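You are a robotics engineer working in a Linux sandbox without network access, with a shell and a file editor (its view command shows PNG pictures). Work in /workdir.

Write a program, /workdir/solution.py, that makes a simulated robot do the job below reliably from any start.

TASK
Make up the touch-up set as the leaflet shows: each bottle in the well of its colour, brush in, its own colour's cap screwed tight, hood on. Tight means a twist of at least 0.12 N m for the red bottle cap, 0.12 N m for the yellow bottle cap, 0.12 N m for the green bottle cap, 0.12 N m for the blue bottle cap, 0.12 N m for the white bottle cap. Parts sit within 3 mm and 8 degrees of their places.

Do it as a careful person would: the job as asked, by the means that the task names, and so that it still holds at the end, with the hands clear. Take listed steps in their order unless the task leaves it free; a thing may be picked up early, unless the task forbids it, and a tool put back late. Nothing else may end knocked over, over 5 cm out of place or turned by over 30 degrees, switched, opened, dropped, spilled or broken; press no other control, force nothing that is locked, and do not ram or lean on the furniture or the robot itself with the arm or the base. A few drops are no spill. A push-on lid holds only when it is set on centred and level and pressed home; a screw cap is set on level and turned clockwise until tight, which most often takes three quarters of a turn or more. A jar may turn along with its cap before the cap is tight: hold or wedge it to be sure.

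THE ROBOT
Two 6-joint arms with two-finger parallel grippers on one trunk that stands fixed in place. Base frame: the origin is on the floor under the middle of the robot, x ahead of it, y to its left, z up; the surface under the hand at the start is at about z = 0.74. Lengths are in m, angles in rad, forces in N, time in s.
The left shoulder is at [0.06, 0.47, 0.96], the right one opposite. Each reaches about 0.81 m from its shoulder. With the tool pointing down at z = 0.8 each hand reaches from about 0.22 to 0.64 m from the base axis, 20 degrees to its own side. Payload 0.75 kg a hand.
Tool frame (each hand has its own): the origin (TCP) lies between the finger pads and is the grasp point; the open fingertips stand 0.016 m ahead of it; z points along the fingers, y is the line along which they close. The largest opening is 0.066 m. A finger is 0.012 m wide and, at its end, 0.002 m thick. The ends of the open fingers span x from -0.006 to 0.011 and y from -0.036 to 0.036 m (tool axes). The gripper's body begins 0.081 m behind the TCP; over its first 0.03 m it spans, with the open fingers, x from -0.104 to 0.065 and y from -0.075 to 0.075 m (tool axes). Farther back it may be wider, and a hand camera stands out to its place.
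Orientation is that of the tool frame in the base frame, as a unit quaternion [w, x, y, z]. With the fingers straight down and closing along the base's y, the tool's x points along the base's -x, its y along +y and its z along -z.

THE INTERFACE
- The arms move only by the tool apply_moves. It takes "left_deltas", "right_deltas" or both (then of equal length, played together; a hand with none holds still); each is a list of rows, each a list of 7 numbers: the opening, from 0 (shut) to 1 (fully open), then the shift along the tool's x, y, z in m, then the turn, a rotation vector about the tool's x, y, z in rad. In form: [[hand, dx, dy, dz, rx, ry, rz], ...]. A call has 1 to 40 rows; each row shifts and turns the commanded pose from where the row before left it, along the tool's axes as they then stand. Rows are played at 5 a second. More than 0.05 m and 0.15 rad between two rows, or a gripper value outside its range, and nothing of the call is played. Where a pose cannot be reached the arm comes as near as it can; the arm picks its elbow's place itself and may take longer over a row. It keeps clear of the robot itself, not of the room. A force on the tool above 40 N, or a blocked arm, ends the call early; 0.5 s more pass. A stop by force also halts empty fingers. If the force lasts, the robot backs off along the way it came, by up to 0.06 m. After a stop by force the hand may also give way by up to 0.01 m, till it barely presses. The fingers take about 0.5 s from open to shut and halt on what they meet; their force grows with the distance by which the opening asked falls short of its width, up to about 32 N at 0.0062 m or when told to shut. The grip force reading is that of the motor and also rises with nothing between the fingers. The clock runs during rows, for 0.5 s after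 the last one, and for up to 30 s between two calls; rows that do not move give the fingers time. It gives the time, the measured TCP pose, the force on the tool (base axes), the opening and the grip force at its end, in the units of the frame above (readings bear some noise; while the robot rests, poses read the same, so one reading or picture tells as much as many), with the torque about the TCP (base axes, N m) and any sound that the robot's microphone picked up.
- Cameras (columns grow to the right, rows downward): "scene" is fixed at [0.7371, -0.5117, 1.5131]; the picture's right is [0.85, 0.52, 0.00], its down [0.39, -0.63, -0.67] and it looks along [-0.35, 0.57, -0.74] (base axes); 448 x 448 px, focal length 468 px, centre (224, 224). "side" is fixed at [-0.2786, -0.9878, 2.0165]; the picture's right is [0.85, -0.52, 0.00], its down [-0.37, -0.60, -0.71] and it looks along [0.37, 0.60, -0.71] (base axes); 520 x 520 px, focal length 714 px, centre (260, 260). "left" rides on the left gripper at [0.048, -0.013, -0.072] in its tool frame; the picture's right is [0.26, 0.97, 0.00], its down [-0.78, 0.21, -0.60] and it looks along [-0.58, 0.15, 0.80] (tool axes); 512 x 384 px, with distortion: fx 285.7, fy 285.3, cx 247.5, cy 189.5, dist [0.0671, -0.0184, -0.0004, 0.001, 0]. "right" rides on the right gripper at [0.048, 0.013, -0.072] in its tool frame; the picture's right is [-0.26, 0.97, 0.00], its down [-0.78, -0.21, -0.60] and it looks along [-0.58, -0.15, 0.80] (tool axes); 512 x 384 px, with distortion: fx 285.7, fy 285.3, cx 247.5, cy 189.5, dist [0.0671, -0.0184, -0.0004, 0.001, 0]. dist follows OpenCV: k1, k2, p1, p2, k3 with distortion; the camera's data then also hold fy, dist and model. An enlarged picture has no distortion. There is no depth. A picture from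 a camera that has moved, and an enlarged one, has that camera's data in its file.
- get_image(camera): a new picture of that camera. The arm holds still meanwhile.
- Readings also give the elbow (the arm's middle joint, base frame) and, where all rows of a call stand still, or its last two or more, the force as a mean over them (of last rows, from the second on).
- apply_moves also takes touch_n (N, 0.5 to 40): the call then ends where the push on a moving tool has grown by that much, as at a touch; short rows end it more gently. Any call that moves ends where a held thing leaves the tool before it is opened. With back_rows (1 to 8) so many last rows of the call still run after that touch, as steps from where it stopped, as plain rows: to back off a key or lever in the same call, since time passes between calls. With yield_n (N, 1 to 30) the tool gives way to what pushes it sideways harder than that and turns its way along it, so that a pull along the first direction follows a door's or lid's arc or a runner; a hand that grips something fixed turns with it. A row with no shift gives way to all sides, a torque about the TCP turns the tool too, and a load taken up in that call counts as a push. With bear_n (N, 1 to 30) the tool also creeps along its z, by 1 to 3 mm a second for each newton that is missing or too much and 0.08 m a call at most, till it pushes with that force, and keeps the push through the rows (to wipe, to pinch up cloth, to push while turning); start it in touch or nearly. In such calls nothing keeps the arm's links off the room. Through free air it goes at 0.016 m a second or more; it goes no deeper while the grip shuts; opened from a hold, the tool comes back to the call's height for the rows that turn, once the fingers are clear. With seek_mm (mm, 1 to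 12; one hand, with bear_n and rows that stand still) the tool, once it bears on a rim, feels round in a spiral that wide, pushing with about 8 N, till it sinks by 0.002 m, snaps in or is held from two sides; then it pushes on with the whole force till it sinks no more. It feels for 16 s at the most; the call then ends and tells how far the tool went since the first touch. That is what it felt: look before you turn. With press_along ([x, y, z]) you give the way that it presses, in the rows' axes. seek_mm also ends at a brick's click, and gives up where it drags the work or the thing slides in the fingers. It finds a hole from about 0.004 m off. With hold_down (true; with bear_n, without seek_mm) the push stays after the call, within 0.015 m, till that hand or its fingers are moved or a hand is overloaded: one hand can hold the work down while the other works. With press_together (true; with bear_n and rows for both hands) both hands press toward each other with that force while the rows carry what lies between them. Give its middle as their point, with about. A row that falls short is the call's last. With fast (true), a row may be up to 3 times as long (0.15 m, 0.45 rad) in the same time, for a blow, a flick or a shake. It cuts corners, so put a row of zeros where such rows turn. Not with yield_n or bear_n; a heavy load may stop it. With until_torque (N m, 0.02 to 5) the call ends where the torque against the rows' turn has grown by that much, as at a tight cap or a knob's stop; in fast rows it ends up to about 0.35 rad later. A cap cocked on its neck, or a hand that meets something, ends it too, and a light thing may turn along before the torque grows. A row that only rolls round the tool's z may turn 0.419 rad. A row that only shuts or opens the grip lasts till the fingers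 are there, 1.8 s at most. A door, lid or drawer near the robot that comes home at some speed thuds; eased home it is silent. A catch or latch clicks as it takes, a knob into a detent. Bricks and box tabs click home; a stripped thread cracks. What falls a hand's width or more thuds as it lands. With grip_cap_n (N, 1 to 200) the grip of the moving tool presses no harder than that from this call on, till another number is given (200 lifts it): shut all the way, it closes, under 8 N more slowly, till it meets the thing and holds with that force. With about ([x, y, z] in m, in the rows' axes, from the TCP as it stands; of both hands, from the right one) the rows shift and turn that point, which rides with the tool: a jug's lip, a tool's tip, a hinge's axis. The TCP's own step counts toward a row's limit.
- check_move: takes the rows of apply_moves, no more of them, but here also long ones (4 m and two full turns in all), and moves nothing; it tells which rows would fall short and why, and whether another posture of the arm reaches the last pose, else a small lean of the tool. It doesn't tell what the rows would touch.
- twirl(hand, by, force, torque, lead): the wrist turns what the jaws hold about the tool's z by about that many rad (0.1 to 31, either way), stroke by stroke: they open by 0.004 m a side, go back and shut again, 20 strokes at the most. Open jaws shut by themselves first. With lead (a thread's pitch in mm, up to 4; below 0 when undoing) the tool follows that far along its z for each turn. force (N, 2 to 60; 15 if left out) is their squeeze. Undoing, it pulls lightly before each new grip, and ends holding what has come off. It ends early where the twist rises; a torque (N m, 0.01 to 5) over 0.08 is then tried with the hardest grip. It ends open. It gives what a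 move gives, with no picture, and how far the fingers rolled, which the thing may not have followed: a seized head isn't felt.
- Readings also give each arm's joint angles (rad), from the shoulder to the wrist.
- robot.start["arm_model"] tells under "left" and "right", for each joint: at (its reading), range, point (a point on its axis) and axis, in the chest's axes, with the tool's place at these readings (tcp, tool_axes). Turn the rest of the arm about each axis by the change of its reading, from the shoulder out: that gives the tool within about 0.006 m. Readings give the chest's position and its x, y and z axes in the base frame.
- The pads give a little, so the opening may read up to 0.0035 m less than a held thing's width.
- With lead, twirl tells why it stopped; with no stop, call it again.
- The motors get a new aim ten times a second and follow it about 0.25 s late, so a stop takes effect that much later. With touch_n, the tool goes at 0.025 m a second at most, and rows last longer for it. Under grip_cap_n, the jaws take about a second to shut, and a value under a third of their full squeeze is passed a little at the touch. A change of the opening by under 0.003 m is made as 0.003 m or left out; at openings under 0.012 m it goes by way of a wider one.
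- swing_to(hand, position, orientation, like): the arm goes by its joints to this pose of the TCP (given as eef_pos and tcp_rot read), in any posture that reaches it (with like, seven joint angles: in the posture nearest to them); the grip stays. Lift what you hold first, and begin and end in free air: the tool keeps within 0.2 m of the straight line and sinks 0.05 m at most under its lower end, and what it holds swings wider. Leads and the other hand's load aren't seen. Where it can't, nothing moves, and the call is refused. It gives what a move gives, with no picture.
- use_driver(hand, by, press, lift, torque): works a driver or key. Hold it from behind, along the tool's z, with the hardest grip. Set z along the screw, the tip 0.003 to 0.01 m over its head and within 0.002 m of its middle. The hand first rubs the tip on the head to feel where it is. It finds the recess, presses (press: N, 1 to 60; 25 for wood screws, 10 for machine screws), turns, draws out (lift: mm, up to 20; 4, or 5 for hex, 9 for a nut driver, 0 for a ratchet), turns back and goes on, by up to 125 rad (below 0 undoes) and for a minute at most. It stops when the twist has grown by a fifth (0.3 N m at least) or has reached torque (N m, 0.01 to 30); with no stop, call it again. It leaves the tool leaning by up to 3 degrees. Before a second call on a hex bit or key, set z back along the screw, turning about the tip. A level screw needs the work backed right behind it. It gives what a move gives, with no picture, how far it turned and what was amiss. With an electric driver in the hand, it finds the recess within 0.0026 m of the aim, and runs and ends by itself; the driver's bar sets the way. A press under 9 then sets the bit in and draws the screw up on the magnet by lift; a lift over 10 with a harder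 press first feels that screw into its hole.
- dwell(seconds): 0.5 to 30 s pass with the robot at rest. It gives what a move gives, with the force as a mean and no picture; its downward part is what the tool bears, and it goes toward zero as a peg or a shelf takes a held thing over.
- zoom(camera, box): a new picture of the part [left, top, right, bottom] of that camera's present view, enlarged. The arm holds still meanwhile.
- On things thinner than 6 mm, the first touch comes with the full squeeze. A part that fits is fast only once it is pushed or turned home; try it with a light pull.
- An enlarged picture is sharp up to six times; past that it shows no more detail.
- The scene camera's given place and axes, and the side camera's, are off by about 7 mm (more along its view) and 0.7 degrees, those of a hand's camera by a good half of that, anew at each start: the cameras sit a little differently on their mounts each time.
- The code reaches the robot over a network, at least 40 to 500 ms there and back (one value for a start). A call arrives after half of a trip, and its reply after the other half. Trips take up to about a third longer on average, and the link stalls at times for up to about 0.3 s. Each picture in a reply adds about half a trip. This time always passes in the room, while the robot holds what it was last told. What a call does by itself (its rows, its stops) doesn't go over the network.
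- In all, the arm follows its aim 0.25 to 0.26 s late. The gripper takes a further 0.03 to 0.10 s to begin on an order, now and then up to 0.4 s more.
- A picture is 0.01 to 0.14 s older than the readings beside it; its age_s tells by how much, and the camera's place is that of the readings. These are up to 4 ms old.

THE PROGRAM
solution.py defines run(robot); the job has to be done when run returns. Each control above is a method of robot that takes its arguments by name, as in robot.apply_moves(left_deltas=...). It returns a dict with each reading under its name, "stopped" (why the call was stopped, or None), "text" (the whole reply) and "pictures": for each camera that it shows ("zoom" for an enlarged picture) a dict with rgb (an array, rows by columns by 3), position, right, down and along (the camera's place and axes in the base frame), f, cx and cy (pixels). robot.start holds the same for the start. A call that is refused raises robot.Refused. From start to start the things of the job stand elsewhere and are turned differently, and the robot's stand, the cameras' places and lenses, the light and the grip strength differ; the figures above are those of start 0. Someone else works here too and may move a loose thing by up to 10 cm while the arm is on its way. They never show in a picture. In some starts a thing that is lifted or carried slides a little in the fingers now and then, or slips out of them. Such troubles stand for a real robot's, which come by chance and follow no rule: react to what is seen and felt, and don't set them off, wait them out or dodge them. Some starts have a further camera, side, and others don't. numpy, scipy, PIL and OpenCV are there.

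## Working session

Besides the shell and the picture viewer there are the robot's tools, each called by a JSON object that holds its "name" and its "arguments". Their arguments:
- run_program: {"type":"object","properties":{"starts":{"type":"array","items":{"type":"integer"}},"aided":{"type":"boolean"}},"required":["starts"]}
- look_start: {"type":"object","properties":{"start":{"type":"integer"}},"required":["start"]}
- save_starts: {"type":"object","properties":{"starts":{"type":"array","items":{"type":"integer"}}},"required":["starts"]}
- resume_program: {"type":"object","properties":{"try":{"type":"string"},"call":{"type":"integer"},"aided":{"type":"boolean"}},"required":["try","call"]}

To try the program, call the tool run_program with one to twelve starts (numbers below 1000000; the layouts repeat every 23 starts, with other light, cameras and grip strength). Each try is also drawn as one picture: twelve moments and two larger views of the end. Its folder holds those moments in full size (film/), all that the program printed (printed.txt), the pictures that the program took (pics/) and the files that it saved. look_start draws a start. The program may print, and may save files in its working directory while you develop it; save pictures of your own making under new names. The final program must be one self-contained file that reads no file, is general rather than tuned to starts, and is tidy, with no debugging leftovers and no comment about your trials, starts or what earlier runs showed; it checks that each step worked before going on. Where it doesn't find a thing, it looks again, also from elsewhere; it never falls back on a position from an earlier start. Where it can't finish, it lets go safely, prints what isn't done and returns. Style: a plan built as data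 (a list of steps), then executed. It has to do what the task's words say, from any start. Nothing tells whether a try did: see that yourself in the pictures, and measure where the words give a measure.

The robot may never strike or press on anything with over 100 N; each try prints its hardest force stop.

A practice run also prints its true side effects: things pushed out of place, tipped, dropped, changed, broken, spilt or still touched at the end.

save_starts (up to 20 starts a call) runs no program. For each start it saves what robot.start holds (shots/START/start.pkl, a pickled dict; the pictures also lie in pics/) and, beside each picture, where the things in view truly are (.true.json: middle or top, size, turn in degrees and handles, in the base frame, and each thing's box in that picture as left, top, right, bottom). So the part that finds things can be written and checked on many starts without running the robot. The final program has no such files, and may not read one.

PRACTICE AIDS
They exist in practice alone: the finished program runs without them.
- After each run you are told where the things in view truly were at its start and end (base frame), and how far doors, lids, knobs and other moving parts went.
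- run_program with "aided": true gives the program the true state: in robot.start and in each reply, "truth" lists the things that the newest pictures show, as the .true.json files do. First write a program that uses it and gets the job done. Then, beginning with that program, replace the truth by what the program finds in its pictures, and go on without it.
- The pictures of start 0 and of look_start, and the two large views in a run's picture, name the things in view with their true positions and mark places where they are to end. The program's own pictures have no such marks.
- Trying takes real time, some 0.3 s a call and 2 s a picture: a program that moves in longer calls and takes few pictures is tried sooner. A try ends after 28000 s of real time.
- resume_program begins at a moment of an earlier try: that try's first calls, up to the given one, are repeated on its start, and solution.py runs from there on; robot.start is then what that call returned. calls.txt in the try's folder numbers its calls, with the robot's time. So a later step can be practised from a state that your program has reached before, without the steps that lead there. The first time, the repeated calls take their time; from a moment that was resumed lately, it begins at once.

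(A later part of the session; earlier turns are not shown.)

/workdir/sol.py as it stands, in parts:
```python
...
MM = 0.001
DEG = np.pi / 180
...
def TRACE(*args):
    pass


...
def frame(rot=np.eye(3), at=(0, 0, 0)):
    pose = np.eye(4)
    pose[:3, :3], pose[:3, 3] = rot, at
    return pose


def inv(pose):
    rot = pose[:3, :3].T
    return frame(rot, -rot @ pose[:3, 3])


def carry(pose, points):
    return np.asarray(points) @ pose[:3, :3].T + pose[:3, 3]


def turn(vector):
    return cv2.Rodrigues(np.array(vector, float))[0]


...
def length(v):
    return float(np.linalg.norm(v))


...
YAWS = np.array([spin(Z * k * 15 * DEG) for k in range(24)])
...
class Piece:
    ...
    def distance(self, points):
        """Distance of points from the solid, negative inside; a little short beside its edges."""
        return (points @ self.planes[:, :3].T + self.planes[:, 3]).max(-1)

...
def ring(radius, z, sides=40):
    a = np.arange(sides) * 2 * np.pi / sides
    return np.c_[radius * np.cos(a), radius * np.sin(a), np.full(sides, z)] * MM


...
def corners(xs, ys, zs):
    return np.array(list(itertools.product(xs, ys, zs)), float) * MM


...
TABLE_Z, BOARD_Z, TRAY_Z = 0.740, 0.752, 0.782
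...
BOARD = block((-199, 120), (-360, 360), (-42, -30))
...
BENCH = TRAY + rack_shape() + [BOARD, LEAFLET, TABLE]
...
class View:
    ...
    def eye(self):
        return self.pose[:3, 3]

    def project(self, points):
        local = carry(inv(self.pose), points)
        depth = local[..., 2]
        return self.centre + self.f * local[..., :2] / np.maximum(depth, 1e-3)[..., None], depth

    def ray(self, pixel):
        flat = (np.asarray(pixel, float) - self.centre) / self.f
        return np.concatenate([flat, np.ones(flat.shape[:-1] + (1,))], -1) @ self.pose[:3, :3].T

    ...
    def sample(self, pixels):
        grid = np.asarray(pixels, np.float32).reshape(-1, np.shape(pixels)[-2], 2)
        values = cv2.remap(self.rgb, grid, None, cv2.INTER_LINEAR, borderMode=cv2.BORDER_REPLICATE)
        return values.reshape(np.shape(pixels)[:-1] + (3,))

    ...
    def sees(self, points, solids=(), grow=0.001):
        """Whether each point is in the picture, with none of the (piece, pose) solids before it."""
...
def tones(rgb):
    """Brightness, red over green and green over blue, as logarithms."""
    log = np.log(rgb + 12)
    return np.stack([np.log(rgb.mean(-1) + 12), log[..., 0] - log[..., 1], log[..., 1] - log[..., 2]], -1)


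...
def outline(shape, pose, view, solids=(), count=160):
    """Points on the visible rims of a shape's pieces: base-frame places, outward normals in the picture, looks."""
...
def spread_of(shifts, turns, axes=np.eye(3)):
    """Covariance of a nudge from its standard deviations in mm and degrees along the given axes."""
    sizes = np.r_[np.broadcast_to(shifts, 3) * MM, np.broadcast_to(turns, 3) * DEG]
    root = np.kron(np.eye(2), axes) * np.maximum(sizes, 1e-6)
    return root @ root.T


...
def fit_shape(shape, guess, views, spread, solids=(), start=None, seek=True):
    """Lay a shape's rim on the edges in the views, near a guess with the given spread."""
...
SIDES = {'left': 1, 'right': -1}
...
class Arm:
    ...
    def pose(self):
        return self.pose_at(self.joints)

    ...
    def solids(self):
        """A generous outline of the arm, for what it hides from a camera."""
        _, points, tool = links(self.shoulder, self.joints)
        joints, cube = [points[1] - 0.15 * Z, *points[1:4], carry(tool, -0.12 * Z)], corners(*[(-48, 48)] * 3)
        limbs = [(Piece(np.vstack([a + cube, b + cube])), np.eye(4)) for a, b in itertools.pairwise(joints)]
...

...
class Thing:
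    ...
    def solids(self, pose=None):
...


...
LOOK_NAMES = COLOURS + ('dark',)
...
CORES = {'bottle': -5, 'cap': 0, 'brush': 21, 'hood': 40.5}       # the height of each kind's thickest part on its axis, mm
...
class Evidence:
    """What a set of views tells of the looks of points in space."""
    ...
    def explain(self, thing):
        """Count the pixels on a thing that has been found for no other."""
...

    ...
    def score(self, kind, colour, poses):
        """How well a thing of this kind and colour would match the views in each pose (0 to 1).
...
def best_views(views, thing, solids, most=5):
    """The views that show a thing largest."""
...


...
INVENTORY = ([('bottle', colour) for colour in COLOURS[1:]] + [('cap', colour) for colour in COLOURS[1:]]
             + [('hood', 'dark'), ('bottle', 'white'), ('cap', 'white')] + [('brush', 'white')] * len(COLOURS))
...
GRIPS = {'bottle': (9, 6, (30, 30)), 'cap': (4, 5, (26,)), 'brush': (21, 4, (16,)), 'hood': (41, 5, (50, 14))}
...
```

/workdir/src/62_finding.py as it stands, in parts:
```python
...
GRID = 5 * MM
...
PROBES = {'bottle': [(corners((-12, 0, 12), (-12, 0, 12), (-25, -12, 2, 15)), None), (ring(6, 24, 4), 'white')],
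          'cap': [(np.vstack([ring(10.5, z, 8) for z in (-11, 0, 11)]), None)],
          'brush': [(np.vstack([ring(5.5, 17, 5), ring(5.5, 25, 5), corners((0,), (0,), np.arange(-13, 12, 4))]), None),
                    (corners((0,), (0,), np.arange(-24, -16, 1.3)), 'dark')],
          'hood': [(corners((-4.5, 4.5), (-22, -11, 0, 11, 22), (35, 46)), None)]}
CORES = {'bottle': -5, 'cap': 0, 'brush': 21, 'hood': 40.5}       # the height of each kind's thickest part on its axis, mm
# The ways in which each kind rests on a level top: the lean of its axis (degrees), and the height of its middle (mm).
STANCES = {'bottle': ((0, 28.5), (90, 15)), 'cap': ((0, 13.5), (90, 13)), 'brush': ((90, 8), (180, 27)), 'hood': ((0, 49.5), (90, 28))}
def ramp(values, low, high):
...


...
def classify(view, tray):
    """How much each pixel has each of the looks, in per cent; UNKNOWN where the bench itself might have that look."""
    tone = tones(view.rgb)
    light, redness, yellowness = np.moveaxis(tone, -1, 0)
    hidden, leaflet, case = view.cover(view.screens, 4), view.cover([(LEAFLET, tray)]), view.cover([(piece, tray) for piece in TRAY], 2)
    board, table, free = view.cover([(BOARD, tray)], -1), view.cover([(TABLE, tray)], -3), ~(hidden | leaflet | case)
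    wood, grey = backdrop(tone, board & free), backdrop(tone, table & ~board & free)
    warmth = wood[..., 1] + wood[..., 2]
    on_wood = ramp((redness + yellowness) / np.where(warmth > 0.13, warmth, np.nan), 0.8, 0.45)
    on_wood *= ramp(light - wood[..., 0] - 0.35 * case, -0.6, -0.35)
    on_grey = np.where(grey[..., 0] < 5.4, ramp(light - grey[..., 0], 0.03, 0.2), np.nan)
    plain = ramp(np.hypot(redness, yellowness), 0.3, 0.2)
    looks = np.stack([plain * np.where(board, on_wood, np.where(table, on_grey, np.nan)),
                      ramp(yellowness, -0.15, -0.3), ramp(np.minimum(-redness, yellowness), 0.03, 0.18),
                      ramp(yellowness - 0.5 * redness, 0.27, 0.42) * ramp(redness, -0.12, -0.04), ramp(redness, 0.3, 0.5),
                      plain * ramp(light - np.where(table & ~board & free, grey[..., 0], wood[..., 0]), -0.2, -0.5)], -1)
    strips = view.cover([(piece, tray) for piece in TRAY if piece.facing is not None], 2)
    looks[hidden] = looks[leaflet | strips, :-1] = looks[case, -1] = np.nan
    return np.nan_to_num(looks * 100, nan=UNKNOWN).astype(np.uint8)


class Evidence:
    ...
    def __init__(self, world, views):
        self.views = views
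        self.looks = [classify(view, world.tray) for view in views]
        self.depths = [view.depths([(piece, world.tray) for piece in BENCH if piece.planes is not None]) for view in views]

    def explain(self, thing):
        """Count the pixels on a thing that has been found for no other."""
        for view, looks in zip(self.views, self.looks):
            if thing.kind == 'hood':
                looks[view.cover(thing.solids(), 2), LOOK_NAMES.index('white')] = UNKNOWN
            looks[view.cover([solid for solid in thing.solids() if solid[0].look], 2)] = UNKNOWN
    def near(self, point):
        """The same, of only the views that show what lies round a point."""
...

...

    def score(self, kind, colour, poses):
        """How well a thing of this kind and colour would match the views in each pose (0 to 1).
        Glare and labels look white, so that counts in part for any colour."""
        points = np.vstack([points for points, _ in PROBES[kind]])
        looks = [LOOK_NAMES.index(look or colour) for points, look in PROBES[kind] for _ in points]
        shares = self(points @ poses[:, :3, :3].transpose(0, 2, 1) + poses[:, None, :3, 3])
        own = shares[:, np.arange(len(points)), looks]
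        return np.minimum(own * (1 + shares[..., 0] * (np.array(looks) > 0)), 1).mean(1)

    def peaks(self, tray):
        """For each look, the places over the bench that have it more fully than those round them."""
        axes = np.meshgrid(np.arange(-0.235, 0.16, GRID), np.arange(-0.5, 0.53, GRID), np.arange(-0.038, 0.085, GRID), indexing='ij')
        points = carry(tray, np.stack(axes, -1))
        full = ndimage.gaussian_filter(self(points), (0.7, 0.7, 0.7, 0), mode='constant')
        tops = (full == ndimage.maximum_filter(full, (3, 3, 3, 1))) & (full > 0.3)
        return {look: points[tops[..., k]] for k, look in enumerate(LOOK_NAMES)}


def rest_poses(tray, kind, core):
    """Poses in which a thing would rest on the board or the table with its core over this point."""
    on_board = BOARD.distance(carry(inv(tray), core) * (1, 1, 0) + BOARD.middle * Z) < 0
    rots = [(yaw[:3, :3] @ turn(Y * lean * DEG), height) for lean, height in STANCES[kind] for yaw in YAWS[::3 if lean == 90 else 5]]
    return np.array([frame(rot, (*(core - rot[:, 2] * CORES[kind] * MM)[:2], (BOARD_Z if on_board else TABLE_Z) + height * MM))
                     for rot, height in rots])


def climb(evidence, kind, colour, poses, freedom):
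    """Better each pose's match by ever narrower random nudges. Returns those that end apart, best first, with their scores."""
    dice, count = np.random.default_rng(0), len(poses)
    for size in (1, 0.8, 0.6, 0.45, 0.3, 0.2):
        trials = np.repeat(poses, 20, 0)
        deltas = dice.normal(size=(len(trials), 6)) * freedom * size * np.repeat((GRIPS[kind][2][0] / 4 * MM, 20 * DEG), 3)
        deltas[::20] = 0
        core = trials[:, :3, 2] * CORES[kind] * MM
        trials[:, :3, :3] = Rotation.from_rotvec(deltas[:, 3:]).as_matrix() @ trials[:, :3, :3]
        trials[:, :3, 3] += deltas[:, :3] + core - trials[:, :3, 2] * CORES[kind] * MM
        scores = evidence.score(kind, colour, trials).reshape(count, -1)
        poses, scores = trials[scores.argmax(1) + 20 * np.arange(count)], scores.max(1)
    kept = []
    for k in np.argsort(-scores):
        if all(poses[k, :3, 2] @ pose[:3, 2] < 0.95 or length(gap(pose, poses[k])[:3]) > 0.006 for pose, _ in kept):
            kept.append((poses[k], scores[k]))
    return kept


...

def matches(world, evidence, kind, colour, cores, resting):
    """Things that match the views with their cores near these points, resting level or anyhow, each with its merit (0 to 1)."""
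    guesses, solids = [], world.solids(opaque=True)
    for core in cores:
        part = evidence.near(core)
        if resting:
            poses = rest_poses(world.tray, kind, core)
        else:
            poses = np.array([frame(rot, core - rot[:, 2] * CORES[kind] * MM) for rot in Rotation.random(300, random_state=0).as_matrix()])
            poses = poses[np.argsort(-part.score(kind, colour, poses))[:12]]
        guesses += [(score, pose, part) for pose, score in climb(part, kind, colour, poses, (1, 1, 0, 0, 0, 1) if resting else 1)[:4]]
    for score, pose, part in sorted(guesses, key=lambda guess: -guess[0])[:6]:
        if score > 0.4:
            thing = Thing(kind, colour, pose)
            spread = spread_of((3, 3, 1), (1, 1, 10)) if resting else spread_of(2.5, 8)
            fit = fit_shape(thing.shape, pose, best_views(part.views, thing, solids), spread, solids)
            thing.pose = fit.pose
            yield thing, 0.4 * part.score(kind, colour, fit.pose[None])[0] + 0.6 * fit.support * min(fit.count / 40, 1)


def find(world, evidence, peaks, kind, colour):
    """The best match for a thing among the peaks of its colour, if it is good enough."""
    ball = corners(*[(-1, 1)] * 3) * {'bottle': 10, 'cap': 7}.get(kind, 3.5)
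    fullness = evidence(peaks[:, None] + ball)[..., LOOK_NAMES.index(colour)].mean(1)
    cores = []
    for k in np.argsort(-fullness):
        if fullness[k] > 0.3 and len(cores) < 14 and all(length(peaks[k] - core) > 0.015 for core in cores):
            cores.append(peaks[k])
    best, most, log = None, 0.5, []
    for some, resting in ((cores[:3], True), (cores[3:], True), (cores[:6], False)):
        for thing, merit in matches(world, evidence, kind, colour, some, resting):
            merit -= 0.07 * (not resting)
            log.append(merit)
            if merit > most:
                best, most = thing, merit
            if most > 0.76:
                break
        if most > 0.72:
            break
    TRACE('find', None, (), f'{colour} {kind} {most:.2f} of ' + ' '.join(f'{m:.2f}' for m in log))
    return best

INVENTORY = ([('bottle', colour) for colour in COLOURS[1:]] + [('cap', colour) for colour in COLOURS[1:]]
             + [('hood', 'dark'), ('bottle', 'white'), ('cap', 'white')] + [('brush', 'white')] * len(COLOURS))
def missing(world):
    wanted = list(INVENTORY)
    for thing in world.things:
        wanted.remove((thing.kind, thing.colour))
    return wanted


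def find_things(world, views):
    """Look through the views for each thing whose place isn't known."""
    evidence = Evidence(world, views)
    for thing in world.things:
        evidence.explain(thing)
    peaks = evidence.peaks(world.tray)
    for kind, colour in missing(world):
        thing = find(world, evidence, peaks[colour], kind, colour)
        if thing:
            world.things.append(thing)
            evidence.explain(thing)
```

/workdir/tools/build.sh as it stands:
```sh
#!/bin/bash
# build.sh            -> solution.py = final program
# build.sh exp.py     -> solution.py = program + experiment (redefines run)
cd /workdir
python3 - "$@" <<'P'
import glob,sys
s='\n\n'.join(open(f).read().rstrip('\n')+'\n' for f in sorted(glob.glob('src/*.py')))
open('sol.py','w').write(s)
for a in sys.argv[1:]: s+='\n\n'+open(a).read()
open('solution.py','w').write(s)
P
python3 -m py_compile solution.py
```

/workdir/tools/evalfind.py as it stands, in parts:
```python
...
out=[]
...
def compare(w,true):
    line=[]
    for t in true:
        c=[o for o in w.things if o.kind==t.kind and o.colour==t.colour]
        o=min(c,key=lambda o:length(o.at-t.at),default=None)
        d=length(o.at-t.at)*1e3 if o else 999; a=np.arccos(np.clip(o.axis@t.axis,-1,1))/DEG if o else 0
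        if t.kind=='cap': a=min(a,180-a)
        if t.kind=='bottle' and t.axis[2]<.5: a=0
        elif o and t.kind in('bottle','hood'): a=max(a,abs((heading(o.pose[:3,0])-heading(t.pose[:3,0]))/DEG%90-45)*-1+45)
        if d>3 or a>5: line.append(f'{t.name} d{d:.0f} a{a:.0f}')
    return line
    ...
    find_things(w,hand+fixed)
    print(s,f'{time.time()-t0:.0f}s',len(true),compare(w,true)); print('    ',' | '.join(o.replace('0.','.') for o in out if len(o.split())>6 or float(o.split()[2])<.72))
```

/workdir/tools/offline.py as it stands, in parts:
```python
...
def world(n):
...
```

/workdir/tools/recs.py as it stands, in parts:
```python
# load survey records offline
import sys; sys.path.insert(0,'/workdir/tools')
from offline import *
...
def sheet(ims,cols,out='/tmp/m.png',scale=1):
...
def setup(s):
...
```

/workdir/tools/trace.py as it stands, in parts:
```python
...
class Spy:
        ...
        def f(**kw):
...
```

```bash
cd /workdir && cat > /tmp/s9.py <<'P'
import sys; sys.path.insert(0,'/workdir/tools')
from recs import *
for a in sys.argv[1:]:
    s,kind,col=a.split(','); w,true,hand,fixed,zooms=setup(int(s)); w.things=[]
    E=Evidence(w,hand+fixed); 
    order=[(t.kind,t.colour) for t in true]
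    for t in true:
        if INVENTORY.index((t.kind,t.colour))<INVENTORY.index((kind,col)): E.explain(t)
    peaks=E.peaks(w.tray)[col]
    ball = corners(*[(-1, 1)] * 3) * {'bottle': 10, 'cap': 7}.get(kind, 3.5)
    fullness = E(peaks[:, None] + ball)[..., LOOK_NAMES.index(col)].mean(1)
    cores=[]
    for k in np.argsort(-fullness):
        if fullness[k] > 0.3 and len(cores) < 14 and all(length(peaks[k] - peaks[c]) > 0.015 for c in cores): cores.append(k)
    print(a,len(peaks),'views',len(hand),len(fixed))
    print('  cores',' '.join(f'{tuple((carry(inv(w.tray),peaks[k])/MM).round().astype(int).tolist())}{fullness[k]:.2f}'.replace(' ','') for k in cores))
    for t in true:
        if t.kind==kind and t.colour==col:
            c=carry(t.pose,Z*CORES[kind]*MM); f=fit_shape(t.shape,t.pose,best_views(hand+fixed,t,w.solids(opaque=True)),spread_of((2.5,2.5,1),(1,1,7)),w.solids(opaque=True))
            print('  true',(carry(inv(w.tray),c)/MM).round(),'full',E(c+ball)[...,LOOK_NAMES.index(col)].mean().round(2),'score',E.score(kind,col,t.pose[None]).round(2),'sup',round(f.support,2),f.count,'nearest peak',round(np.linalg.norm(peaks-c,axis=1).min()/MM),'seen',sum(v.sees(c[None],w.solids(opaque=True)).all() for v in hand+fixed))
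P
python3 /tmp/s9.py 115,cap,white 116,bottle,white 119,hood,dark 121,cap,white 121,cap,yellow 122,brush,white 111,bottle,green 107,hood,dark 105,cap,white
```

```text
115,cap,white 85 views 20 8
  cores (-180,-240,-3)0.55 (-165,-230,-23)0.54 (-230,-95,-33)0.54 (-135,-225,-23)0.51 (-230,-35,-33)0.49 (-225,-75,17)0.48 (-230,-165,-33)0.47 (-185,-255,-8)0.46 (-225,-125,37)0.44 (-230,120,-33)0.43 (-230,-250,-28)0.40 (-90,180,-18)0.40 (-195,-145,-18)0.40 (-210,-130,77)0.39
  true [-142. -305.  -17.] full 0.13 score [0.12] sup 0.54 103 nearest peak 14 seen 7
116,bottle,white 197 views 20 8
  cores (-85,-240,-18)0.78 (-20,-270,-13)0.72 (-205,135,62)0.57 (-165,-75,-3)0.53 (-190,145,-8)0.52 (-170,-230,2)0.47 (-30,-245,-18)0.43 (-35,-245,-3)0.41 (-85,-205,2)0.39 (-210,155,17)0.39 (-40,-215,2)0.39 (-55,-220,7)0.37 (-150,-105,22)0.37 (150,225,-23)0.36
  true [-199.  153.   -7.] full 0.79 score [0.78] sup 0.78 503 nearest peak 12 seen 11
119,hood,dark 232 views 20 8
  cores (75,35,57)0.83 (-225,-150,67)0.70 (-215,-115,22)0.70 (-210,-490,47)0.68 (-200,-165,42)0.67 (-215,-75,22)0.67 (-215,-55,22)0.66 (-215,-25,22)0.66 (-215,75,17)0.66 (-220,-120,52)0.65 (-215,70,32)0.64 (-220,-55,47)0.64 (-215,-75,47)0.64 (-215,-145,17)0.63
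  true [77. 33. 59.] full 0.69 score [0.81] sup 0.99 366 nearest peak 4 seen 12
121,cap,white 194 views 20 8
  cores (-160,-130,37)0.92 (-180,-220,-18)0.76 (-170,-235,-13)0.75 (-170,-245,2)0.71 (-185,-55,-23)0.69 (-185,-100,-23)0.68 (-225,290,-23)0.66 (-225,310,-13)0.66 (-180,-75,-18)0.64 (-175,-175,57)0.64 (-175,-175,37)0.56 (-170,-205,-18)0.55 (-175,-190,77)0.54 (-230,260,52)0.51
  true [ -19. -356.  -17.] full 0.37 score [0.38] sup 0.64 179 nearest peak 11 seen 9
121,cap,yellow 4 views 20 8
  cores (-165,-150,-23)0.40
  true [-158. -147.  -17.] full 0.51 score [0.53] sup 0.37 115 nearest peak 10 seen 9
122,brush,white 104 views 20 8
  cores (50,340,-23)0.96 (-55,150,-18)0.94 (-225,-115,67)0.93 (-225,-115,47)0.93 (-50,10,-18)0.92 (40,255,-18)0.92 (-220,-115,-28)0.91 (-225,-115,12)0.90 (145,225,-28)0.87 (150,105,72)0.79 (150,145,42)0.78 (150,215,-13)0.76 (150,185,7)0.74 (150,120,62)0.69
  true [-53. 151. -22.] full 0.96 score [0.94] sup 0.93 324 nearest peak 5 seen 15
  true [-190. -137.  -34.] full 0.02 score [0.22] sup 0.54 151 nearest peak 38 seen 0
  true [ 41. 259. -22.] full 0.93 score [0.91] sup 0.9 256 nearest peak 5 seen 10
  true [-48.   8. -22.] full 0.95 score [0.92] sup 0.94 327 nearest peak 5 seen 19
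  true [ 51. 340. -22.] full 0.97 score [0.93] sup 0.9 259 nearest peak 2 seen 8
111,bottle,green 13 views 20 4
  cores (-160,-120,-13)0.41
  true [-167.  162.   -7.] full 0.55 score [0.68] sup 0.82 492 nearest peak 12 seen 8
107,hood,dark 165 views 19 8
  cores (-10,-335,57)0.87 (-230,385,32)0.79 (-230,400,32)0.78 (-225,350,57)0.76 (-220,340,72)0.75 (-225,-165,72)0.74 (-230,-330,77)0.73 (-225,-150,72)0.72 (-220,-135,67)0.71 (10,-335,52)0.70 (150,-50,-33)0.69 (-225,-50,72)0.69 (-230,-410,72)0.69 (150,-190,62)0.67
  true [  10. -334.   60.] full 0.58 score [0.87] sup 0.79 244 nearest peak 8 seen 5
105,cap,white 70 views 20 8
  cores (-65,125,-8)0.88 (145,225,72)0.65 (150,265,-3)0.64 (120,260,77)0.54 (120,235,77)0.49 (-180,245,-23)0.42 (120,220,77)0.37 (-165,-10,-23)0.36 (125,280,77)0.33 (45,235,67)0.33 (125,290,52)0.31 (-170,-130,-18)0.31 (150,300,77)0.31
  true [-65. 125. -17.] full 0.77 score [0.76] sup 0.88 149 nearest peak 9 seen 14
```

```bash
cd /workdir && cat > /tmp/s8.py <<'P'
import sys; sys.path.insert(0,'/workdir/tools')
from recs import *
pal=np.array([(255,255,255),(0,0,255),(0,255,0),(255,255,0),(255,0,0),(0,160,160)],float); ims=[]
for a in sys.argv[1:]:
    s,kind,col,*n=a.split(','); w,true,hand,fixed,zooms=setup(int(s)); w.things=[]
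    t=[t for t in true if t.kind==kind and t.colour==col][int(n[0]) if n else 0]; core=carry(t.pose,Z*CORES[kind]*MM)
    w0=[v for v in hand+fixed if v.sees(core[None]).all()]; w0.sort(key=lambda v:-v.f/length(v.eye-core)); E=Evidence(w,w0)
    row=[]
    for v,L in list(zip(w0,E.looks))[:7]:
        p,d=v.project(core); r=.04*v.f/d; M=np.array([[r/55,0,p[0]-r],[0,r/55,p[1]-r]])
        im=np.where(L==255,0,L/100)@pal; im[L[...,LOOK_NAMES.index(col)]==255]=(60,0,60)
        a_,b_=[cv2.warpAffine(np.float32(i),M,(110,110),flags=cv2.WARP_INVERSE_MAP|cv2.INTER_LINEAR) for i in (v.rgb,im)]
        for u in v.project(outline(t.shape,t.pose,v,(),30)[0])[0]: cv2.circle(a_,tuple(((u-p+r)*55/r*16).astype(int)),10,(255,0,255),-1,cv2.LINE_AA,4)
        row+=[a_,b_]
    ims+=(row+[np.zeros((110,110,3))]*14)[:14]
sheet(ims,14)
P
python3 /tmp/s8.py 115,cap,white 121,cap,white 121,cap,yellow 116,bottle,white 122,brush,white,1 111,bottle,green 119,hood,dark
```

```text
(no output)
```

View /tmp/m.png

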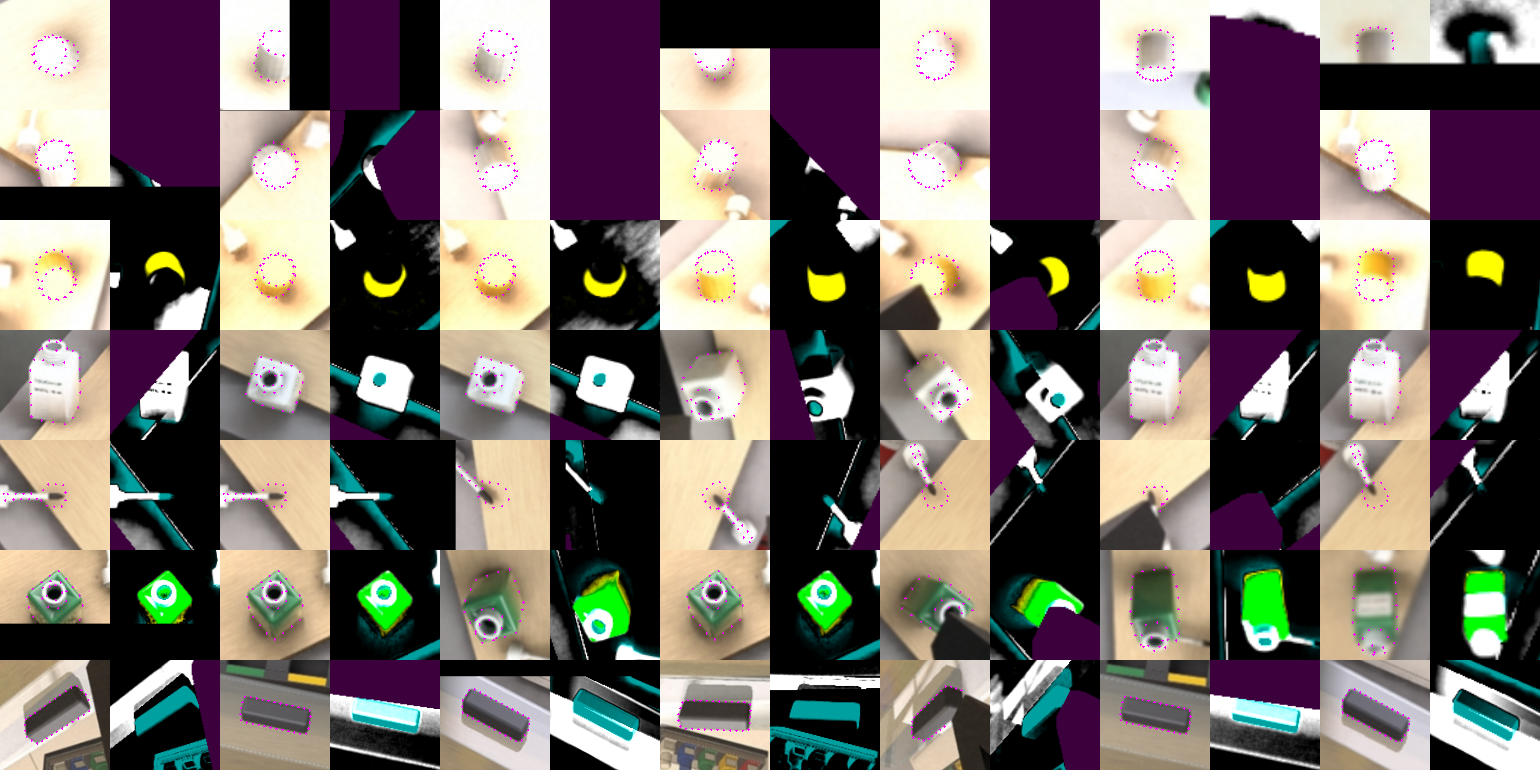

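```bash
cd /workdir && cat > /tmp/s10.py <<'P'
import sys; sys.path.insert(0,'/workdir/tools')
from recs import *
ims=[]
for s in map(int,sys.argv[1:]):
    w,true,hand,fixed,zooms=setup(s)
    ims+=[v.rgb for v in hand[10:20]]+[cv2.resize(v.rgb,(384,384)) for v in fixed[1::4]][:2]
    ims+=[np.zeros((384,512,3))]*(-len(ims)%6)
    print(s,[int(v.rgb.mean()) for v in hand],[int(np.median(v.rgb)) for v in hand])
sheet(ims,6,scale=.5)
P
python3 /tmp/s10.py 115 121
```

```text
115 [143, 131, 120, 143, 136, 109, 106, 130, 121, 134, 139, 129, 154, 120, 124, 152, 122, 160, 162, 150] [158, 138, 135, 159, 139, 111, 80, 146, 128, 148, 152, 136, 183, 139, 112, 162, 93, 184, 189, 173]
121 [121, 119, 120, 129, 126, 111, 115, 100, 99, 120, 149, 142, 146, 133, 140, 153, 124, 171, 152, 157] [128, 121, 124, 141, 115, 118, 87, 109, 98, 123, 152, 150, 149, 145, 129, 135, 99, 180, 173, 169]
```

View /tmp/m.png

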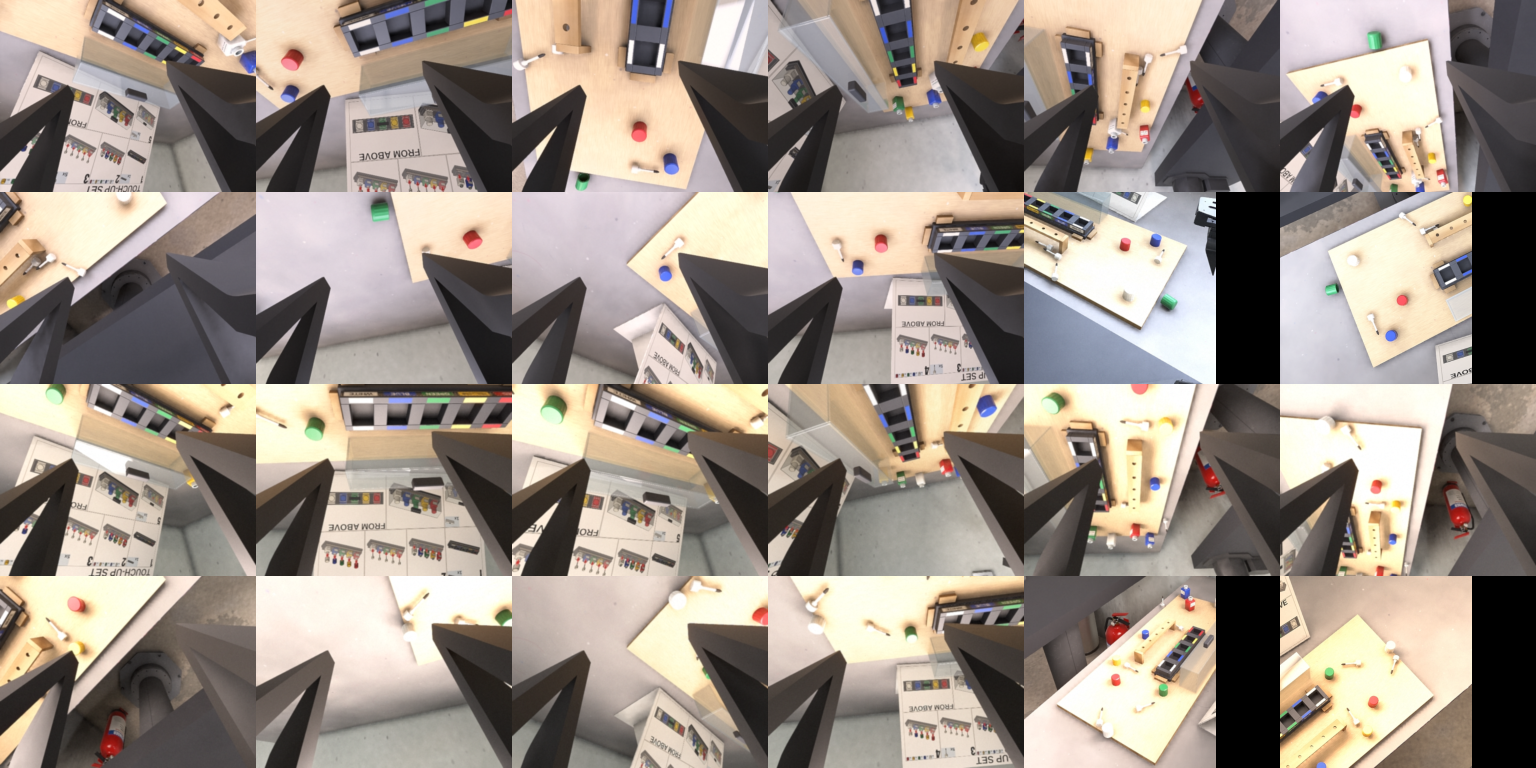

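```bash
cd /workdir && cat > /tmp/s11.py <<'P'
import sys; sys.path.insert(0,'/workdir/tools')
from recs import *
for s in map(int,sys.argv[1:]):
    w,true,hand,fixed,zooms=setup(s); out=[]
    for col,z in zooms:
        if z.name in SIDES:
            v=min([h for h in hand if h.arm.side==z.name],key=lambda h:length(h.eye-z.eye))
            px=np.stack(np.meshgrid(np.arange(20,500,20),np.arange(20,370,20)),-1).astype(float)
            P=z.eye+z.ray(px)*.3; a=z.sample(px).mean(); b=v.sample(v.project(P)[0]).mean()
            out.append(f'{a:.0f}/{b:.0f}({v.rgb.mean():.0f})')
    print(s,' '.join(out))
    print('   fixed',[(v.name[:2],int(v.rgb.mean()),int(v.sample(v.project(carry(w.tray,np.array([[-.1,.02,.0137]])))[0][None]).mean())) for v in fixed])
P
python3 /tmp/s11.py 115 121 104 116
```

```text
115 174/178(136) 154/166(107) 153/167(135) 159/175(139)
   fixed [('sc', 174, 233), ('sc', 193, 231), ('sc', 168, 235), ('sc', 149, 234), ('si', 177, 215), ('si', 198, 220), ('si', 174, 217), ('si', 150, 216)]
121 107/121(111) 119/118(101) 151/140(99) 128/146(121)
   fixed [('sc', 185, 237), ('sc', 173, 237), ('sc', 180, 237), ('sc', 159, 235), ('si', 178, 220), ('si', 198, 231), ('si', 174, 229), ('si', 138, 233)]
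104 161/163(111) 159/167(97)
   fixed [('sc', 122, 159), ('sc', 137, 159), ('sc', 132, 159), ('sc', 120, 158)]
116 134/132(132) 168/169(115) 139/138(109)
   fixed [('sc', 174, 217), ('sc', 168, 215), ('sc', 168, 215), ('sc', 150, 215), ('si', 151, 179), ('si', 185, 196), ('si', 155, 193), ('si', 130, 209)]
```

```bash
cd /workdir && python3 - <<'P'
import re
s=open('src/62_finding.py').read()

s=s.replace("""CORES = {'bottle': -5, 'cap': 0, 'brush': 21, 'hood': 40.5}       # the height of each kind's thickest part on its axis, mm
""","""# Points just outside each kind.
SHELLS = {'bottle': np.vstack([corners((-21, 21), (-10, 10), (-18, 12)), corners((-10, 10), (-21, 21), (-18, 12))]),
          'cap': np.vstack([ring(19, -7, 6), ring(19, 9, 6), ring(6, 20, 2), ring(6, -20, 2)]),
          'brush': np.vstack([ring(13, 21, 6), ring(8, -4, 4), ring(3, 33, 2)]),
          'hood': np.vstack([corners((-14, 14), (-18, 0, 18), (44,)), corners((0,), (-33, 33), (40, 46)), corners((0,), (-15, 15), (57,))])}
CORES = {'bottle': -5, 'cap': 0, 'brush': 21, 'hood': 40.5}       # the height of each kind's thickest part on its axis, mm
CORE_SIZES = {'bottle': 15, 'cap': 12, 'brush': 6.5, 'hood': 7}    # and its radius
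""")

s=s.replace("""    warmth = wood[..., 1] + wood[..., 2]
    on_wood""","""    clipped = view.rgb.max(-1) > 248
    warmth = np.maximum(wood[..., 1] + wood[..., 2], 0.3 * ~clipped)
    on_wood""")
s=s.replace("""    looks[hidden] = looks""","""    looks[(view.rgb[..., :2].min(-1) > 243) & (looks[..., 3] < 0.5), 3] = np.nan
    looks[hidden] = looks""")

a=s.index("    def score(self"); b=s.index("def climb(")
s=s[:a]+'''    def score(self, kind, colour, poses):
        """How well a thing of this kind and colour would match the views in each pose (0 to 1).
        Glare and labels look white, so that counts in part for any colour."""
        points = np.vstack([points for points, _ in PROBES[kind]] + [SHELLS[kind]])
        looks = np.array([LOOK_NAMES.index(look or colour) for points, look in PROBES[kind] for _ in points])
        shares = self(points @ poses[:, :3, :3].transpose(0, 2, 1) + poses[:, None, :3, 3])
        inner = shares[:, np.arange(len(looks)), looks] * (1 + shares[:, :len(looks), 0] * (looks > 0))
        return np.minimum(inner, 1).mean(1) - 0.5 * shares[:, len(looks):, looks[0]].mean(1)

    def cores(self, kind, colour):
        """Points at which the thickest part of such a thing may lie, the likeliest first."""
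        look, size = LOOK_NAMES.index(colour), CORE_SIZES[kind]
        full = ndimage.gaussian_filter(self.filled[..., look], 0.55 * size * MM / GRID, mode='constant')
        peaks = self.grid[(full == ndimage.maximum_filter(full, 3)) & (full > 0.12)]
        inner, outer = (self(peaks[:, None] + points)[..., look].mean(1)
                        for points in (corners(*[(-0.5 * size, 0.5 * size)] * 3), ring(1.9 * size + 2, 0, 8)))
        heights = np.array([height + np.cos(lean * DEG) * CORES[kind] for lean, height in STANCES[kind]]) * MM
        aloft = abs((peaks[:, 2] - ground_under(self.tray, peaks))[:, None] - heights).min(1)
        rank = inner - 0.7 * outer - 0.3 * ramp(aloft, 0.008, 0.025)
        cores = []
        for k in np.argsort(-rank):
            if inner[k] > 0.15 and len(cores) < 12 and all(length(peaks[k] - core) > 0.015 for core in cores):
                cores.append(peaks[k])
        return cores


def ground_under(tray, points):
    return np.where(BOARD.distance(carry(inv(tray), points) * (1, 1, 0) + BOARD.middle * Z) < 0, BOARD_Z, TABLE_Z)


def rest_poses(tray, kind, core):
    """Poses in which a thing would rest on the board or the table with its core over this point."""
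    rots = [(yaw[:3, :3] @ turn(Y * lean * DEG), height) for lean, height in STANCES[kind] for yaw in YAWS[::3 if lean == 90 else 5]]
    return np.array([frame(rot, (*(core - rot[:, 2] * CORES[kind] * MM)[:2], ground_under(tray, core) + height * MM)) for rot, height in rots])


def spread_about(thing, point, shifts, turns, axes=np.eye(3)):
    """The spread of a thing that may shift, and turn about a point on its axis (mm)."""
    lever = np.eye(6)
    lever[:3, 3:] = np.cross(thing[:3, 2] * point * MM, np.eye(3)).T
    return lever @ spread_of(shifts, turns, axes) @ lever.T


'''+s[b:]
s=s.replace("""        self.views = views
""","""        self.views, self.tray = views, world.tray
""")
s=s.replace("""for piece in BENCH if piece.planes is not None]) for view in views]
""","""for piece in BENCH if piece.planes is not None]) for view in views]
        for thing in world.things:
            self.explain(thing)
        axes = np.meshgrid(np.arange(-0.235, 0.16, GRID), np.arange(-0.5, 0.53, GRID), np.arange(-0.038, 0.085, GRID), indexing='ij')
        self.grid = carry(world.tray, np.stack(axes, -1))
        self.filled = self(self.grid)
""")
s=s.replace("np.repeat((GRIPS[kind][2][0] / 4 * MM, 20 * DEG), 3)","np.repeat((0.6 * CORE_SIZES[kind] * MM, 20 * DEG), 3)")
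a=s.index("def matches("); b=s.index("INVENTORY =")
s=s[:a]+'''def matches(world, evidence, kind, colour, cores, resting):
    """Things that match the views with their cores near these points, resting level or anyhow, each with its merit (0 to 1)."""
    guesses, solids = [], world.solids(opaque=True)
    rocks = kind == 'brush'
    for core in cores:
        part = evidence.near(core)
        if resting:
            poses, freedom = rest_poses(world.tray, kind, core), (1, 1, 0.3 * rocks, 0.4 * rocks, 0.4 * rocks, 1)
        else:
            poses = np.array([frame(rot, core - rot[:, 2] * CORES[kind] * MM) for rot in Rotation.random(300, random_state=0).as_matrix()])
            poses, freedom = poses[np.argsort(-part.score(kind, colour, poses))[:12]], 1
        guesses += [(score, pose, part) for pose, score in climb(part, kind, colour, poses, freedom)[:4]]
    for score, pose, part in sorted(guesses, key=lambda guess: -guess[0])[:6]:
        if score > 0.2:
            thing = Thing(kind, colour, pose)
            sizes = (2.5, 8) if not resting or rocks else ((3, 3, 1), (1, 1, 10))
            fit = fit_shape(thing.shape, pose, best_views(part.views, thing, solids), spread_about(pose, CORES[kind], *sizes), solids)
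            thing.pose = fit.pose
            yield thing, 0.5 * part.score(kind, colour, fit.pose[None])[0] + 0.6 * fit.support * min(fit.count / 40, 1)


def find(world, evidence, kind, colour):
    """The best match for a thing, if it is good enough."""
    cores = evidence.cores(kind, colour)
    best, most, log = None, 0.45, []
    for some, resting in ((cores[:2], True), (cores[2:], True), (cores[:4], False)):
        for thing, merit in matches(world, evidence, kind, colour, some, resting):
            merit -= 0.07 * (not resting)
            log.append(merit)
            if merit > most:
                best, most = thing, merit
            if most > 0.76:
                break
        if most > 0.7:
            break
    TRACE('find', None, (), f'{colour} {kind} {most:.2f} of ' + ' '.join(f'{m:.2f}' for m in log))
    return best


'''+s[b:]
s=s.replace("""    for thing in world.things:
        evidence.explain(thing)
    peaks = evidence.peaks(world.tray)
""","").replace("find(world, evidence, peaks[colour], kind, colour)","find(world, evidence, kind, colour)")
open('src/62_finding.py','w').write(s)
s=open('tools/evalfind.py').read()
s=s.replace("if t.kind=='cap': a=min","if t.kind in('cap','brush'): a=min").replace("if d>3 or a>5","if d>3.5 or a>6")
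s=s.replace("""print('    ',' | '.join(o.replace('0.','.') for o in out if len(o.split())>6 or float(o.split()[2])<.72))""","""print('    ',' | '.join(' '.join(o.split()[:3]+[f'n{len(o.split())-4}']).replace('0.','.') for o in out if len(o.split())>7 or float(o.split()[2])<.7))""").replace("compare(w,true)); print('    ',","compare(w,true),end=''); print('  ',")
open('tools/evalfind.py','w').write(s)
P
cat > tools/both.sh <<'P'
#!/bin/bash
# both.sh script a b : run script on starts a..b in two processes
export OMP_NUM_THREADS=1 OPENBLAS_NUM_THREADS=1
python3 $1 $(seq $2 2 $3) > /tmp/a.txt 2>&1 & python3 $1 $(seq $(($2+1)) 2 $3) > /tmp/b.txt 2>&1; wait; cat /tmp/a.txt /tmp/b.txt | sort -s -n -k1,1 | cut -c1-330
P
chmod +x tools/both.sh; tools/build.sh && tools/both.sh tools/evalfind.py 100 122
```

```text
100 12s 16 []   
101 14s 16 []   
102 14s 16 []   yellow cap .73 n6 | white bottle .75 n6
103 10s 16 []   
104 8s 16 []   
105 13s 16 []   white bottle .75 n6
106 10s 16 []   
107 11s 16 ['brush d1 a6']   
108 9s 16 []   
109 10s 16 ['brush d2 a11']   
110 10s 16 []   
111 11s 16 []   white bottle .76 n6
112 8s 16 ['brush d1 a6']   
113 12s 16 []   
114 9s 16 ['brush d5 a1']   
115 19s 16 ['white cap d245 a90', 'brush d36 a4']   white cap .54 n18 | white brush .45 n18
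116 10s 16 []   
117 12s 16 []   
118 10s 16 []   green cap .89 n10
119 11s 16 []   
120 8s 16 ['brush d2 a8']   
121 18s 16 ['white cap d999 a0']   yellow cap .64 n16 | white bottle .72 n6 | white cap .45 n18 | white brush .73 n6 | white brush .72 n6 | white brush .72 n6
122 9s 16 ['brush d1 a21', 'brush d2 a7']   
```

```bash
cd /workdir && python3 /tmp/s8.py 115,cap,white 121,cap,white 121,cap,yellow 121,brush,white,0 121,brush,white,1 114,brush,white,1; cat > /tmp/s9.py <<'P'
import sys; sys.path.insert(0,'/workdir/tools')
from recs import *
for a in sys.argv[1:]:
    s,kind,col=a.split(','); w,true,hand,fixed,zooms=setup(int(s))
    w.things=[t for t in true if INVENTORY.index((t.kind,t.colour))<INVENTORY.index((kind,col))]
    E=Evidence(w,hand+fixed); 
    print(a,'  cores',' '.join(f'{tuple((carry(inv(w.tray),c)/MM).round().astype(int).tolist())}'.replace(' ','') for c in E.cores(kind,col)))
    for t in true:
        if t.kind==kind and t.colour==col:
            c=carry(t.pose,Z*CORES[kind]*MM); f=fit_shape(t.shape,t.pose,best_views(hand+fixed,t,w.solids(opaque=True)),spread_of((2.5,2.5,1),(1,1,7)),w.solids(opaque=True))
            print('  true',(carry(inv(w.tray),c)/MM).round(),'score',E.score(kind,col,t.pose[None]).round(2),'sup',round(f.support,2),f.count)
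P
python3 /tmp/s9.py 115,cap,white 121,cap,white
```

```text
115,cap,white   cores (-140,-305,-18) (-90,180,-18) (-115,-75,-18) (-195,-140,-18) (-140,-230,-18) (-230,-95,-33) (10,-320,-18) (-135,-110,-18) (-135,-255,-3) (-230,-170,-33) (-230,-35,-33) (-150,-355,-23)
  true [-142. -305.  -17.] score [0.51] sup 0.54 103
121,cap,white   cores (-225,285,-18) (-165,-135,27) (5,-255,-8) (-180,-65,-18) (-180,-90,-18) (-65,115,-18) (-225,135,-18) (-115,-145,-18) (-170,-255,-8) (-225,-155,-23) (-180,65,-18) (-225,195,-13)
  true [ -19. -356.  -17.] score [0.43] sup 0.64 179
```

View /tmp/m.png

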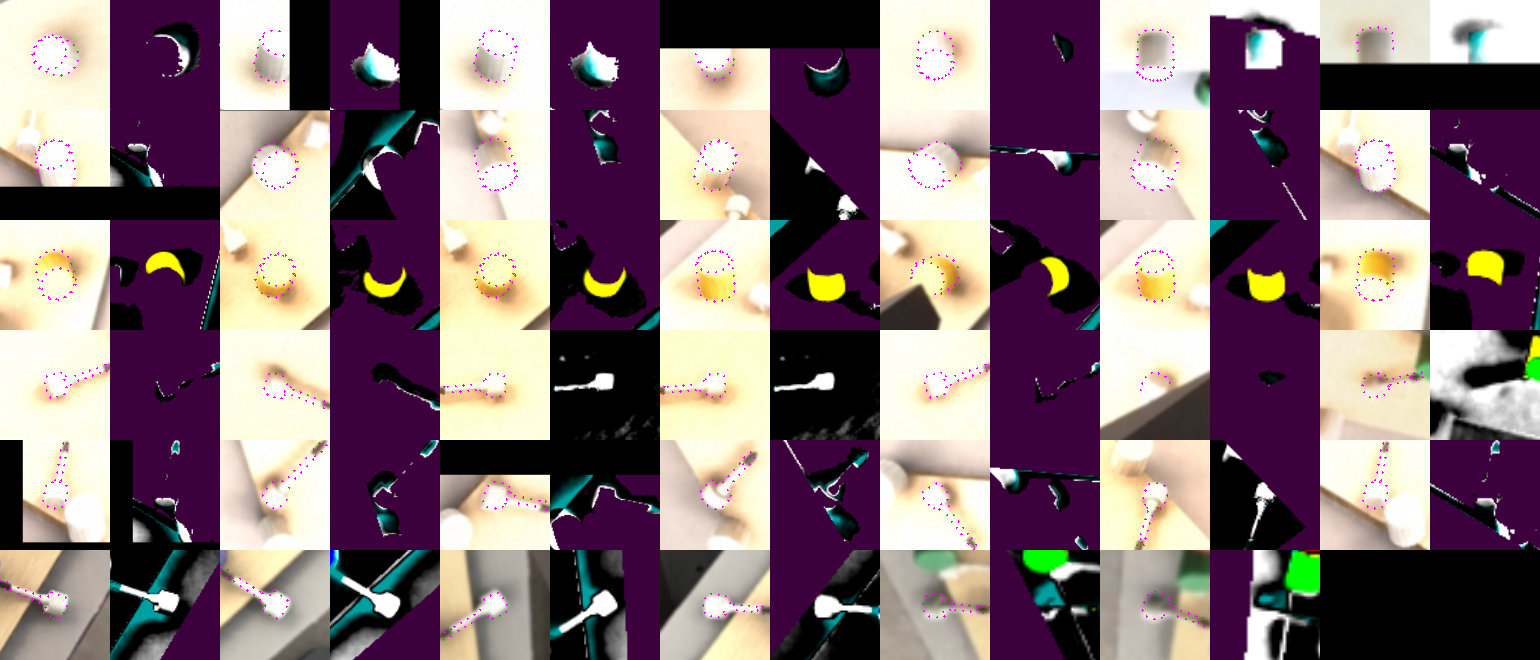

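```bash
cd /workdir && python3 - <<'P'
s=open('src/62_finding.py').read()
s=s.replace("np.where(warmth > 0.13, warmth, np.nan)","np.where(warmth > 0.06, warmth, np.nan)")
s=s.replace("""    on_grey = np.where(grey[..., 0] < 5.4, ramp(light - grey[..., 0], 0.03, 0.2), np.nan)
""","""    headroom = np.minimum(tones(np.full(3, 255.0))[0] - grey[..., 0], 0.25)
    on_grey = ramp((light - grey[..., 0]) / np.where(headroom > 0.06, headroom, np.nan), 0.15, 0.8)
""")
open('src/62_finding.py','w').write(s)
P
tools/build.sh && python3 /tmp/s9.py 115,cap,white 121,cap,white;  tools/both.sh tools/evalfind.py 100 122
```

```text
115,cap,white   cores (-140,-305,-13) (-90,180,-18) (-195,-140,-18) (-135,-110,-18) (-115,-75,-18) (-230,-95,-33) (-230,-245,-33) (10,-320,-18) (-230,-270,-33) (-230,-175,-33) (-230,-35,-33) (-230,115,-33)
  true [-142. -305.  -17.] score [0.75] sup 0.54 103
121,cap,white   cores (-15,-355,-8) (-225,285,-18) (-170,-200,-18) (-180,-95,-18) (-225,-150,-23) (-65,115,-18) (-180,-75,-18) (-225,-100,-23) (-225,135,-18) (-115,-145,-18) (-225,-235,-23) (-30,-245,-18)
  true [ -19. -356.  -17.] score [0.55] sup 0.64 179
100 10s 16 []   
101 14s 16 []   
102 10s 16 []   yellow cap .73 n6 | white bottle .75 n6
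103 9s 16 []   
104 7s 16 []   
105 9s 16 []   white bottle .75 n6
106 9s 16 []   
107 11s 16 ['brush d1 a6']   
108 9s 16 []   
109 9s 16 ['brush d2 a11']   
110 9s 16 []   
111 8s 16 []   white bottle .76 n6
112 8s 16 ['brush d1 a6']   
113 9s 16 []   
114 8s 16 ['brush d5 a1']   
115 12s 16 []   white cap .66 n18
116 10s 16 []   
117 9s 16 []   
118 10s 16 []   green cap .89 n10
119 9s 16 []   
120 8s 16 ['brush d2 a8']   
121 16s 16 []   yellow cap .64 n16 | white bottle .72 n6 | white cap .74 n6 | white brush .88 n4 | white brush .76 n6 | white brush .73 n6 | white brush .57 n18
122 11s 16 ['brush d1 a21', 'brush d2 a7']   
```

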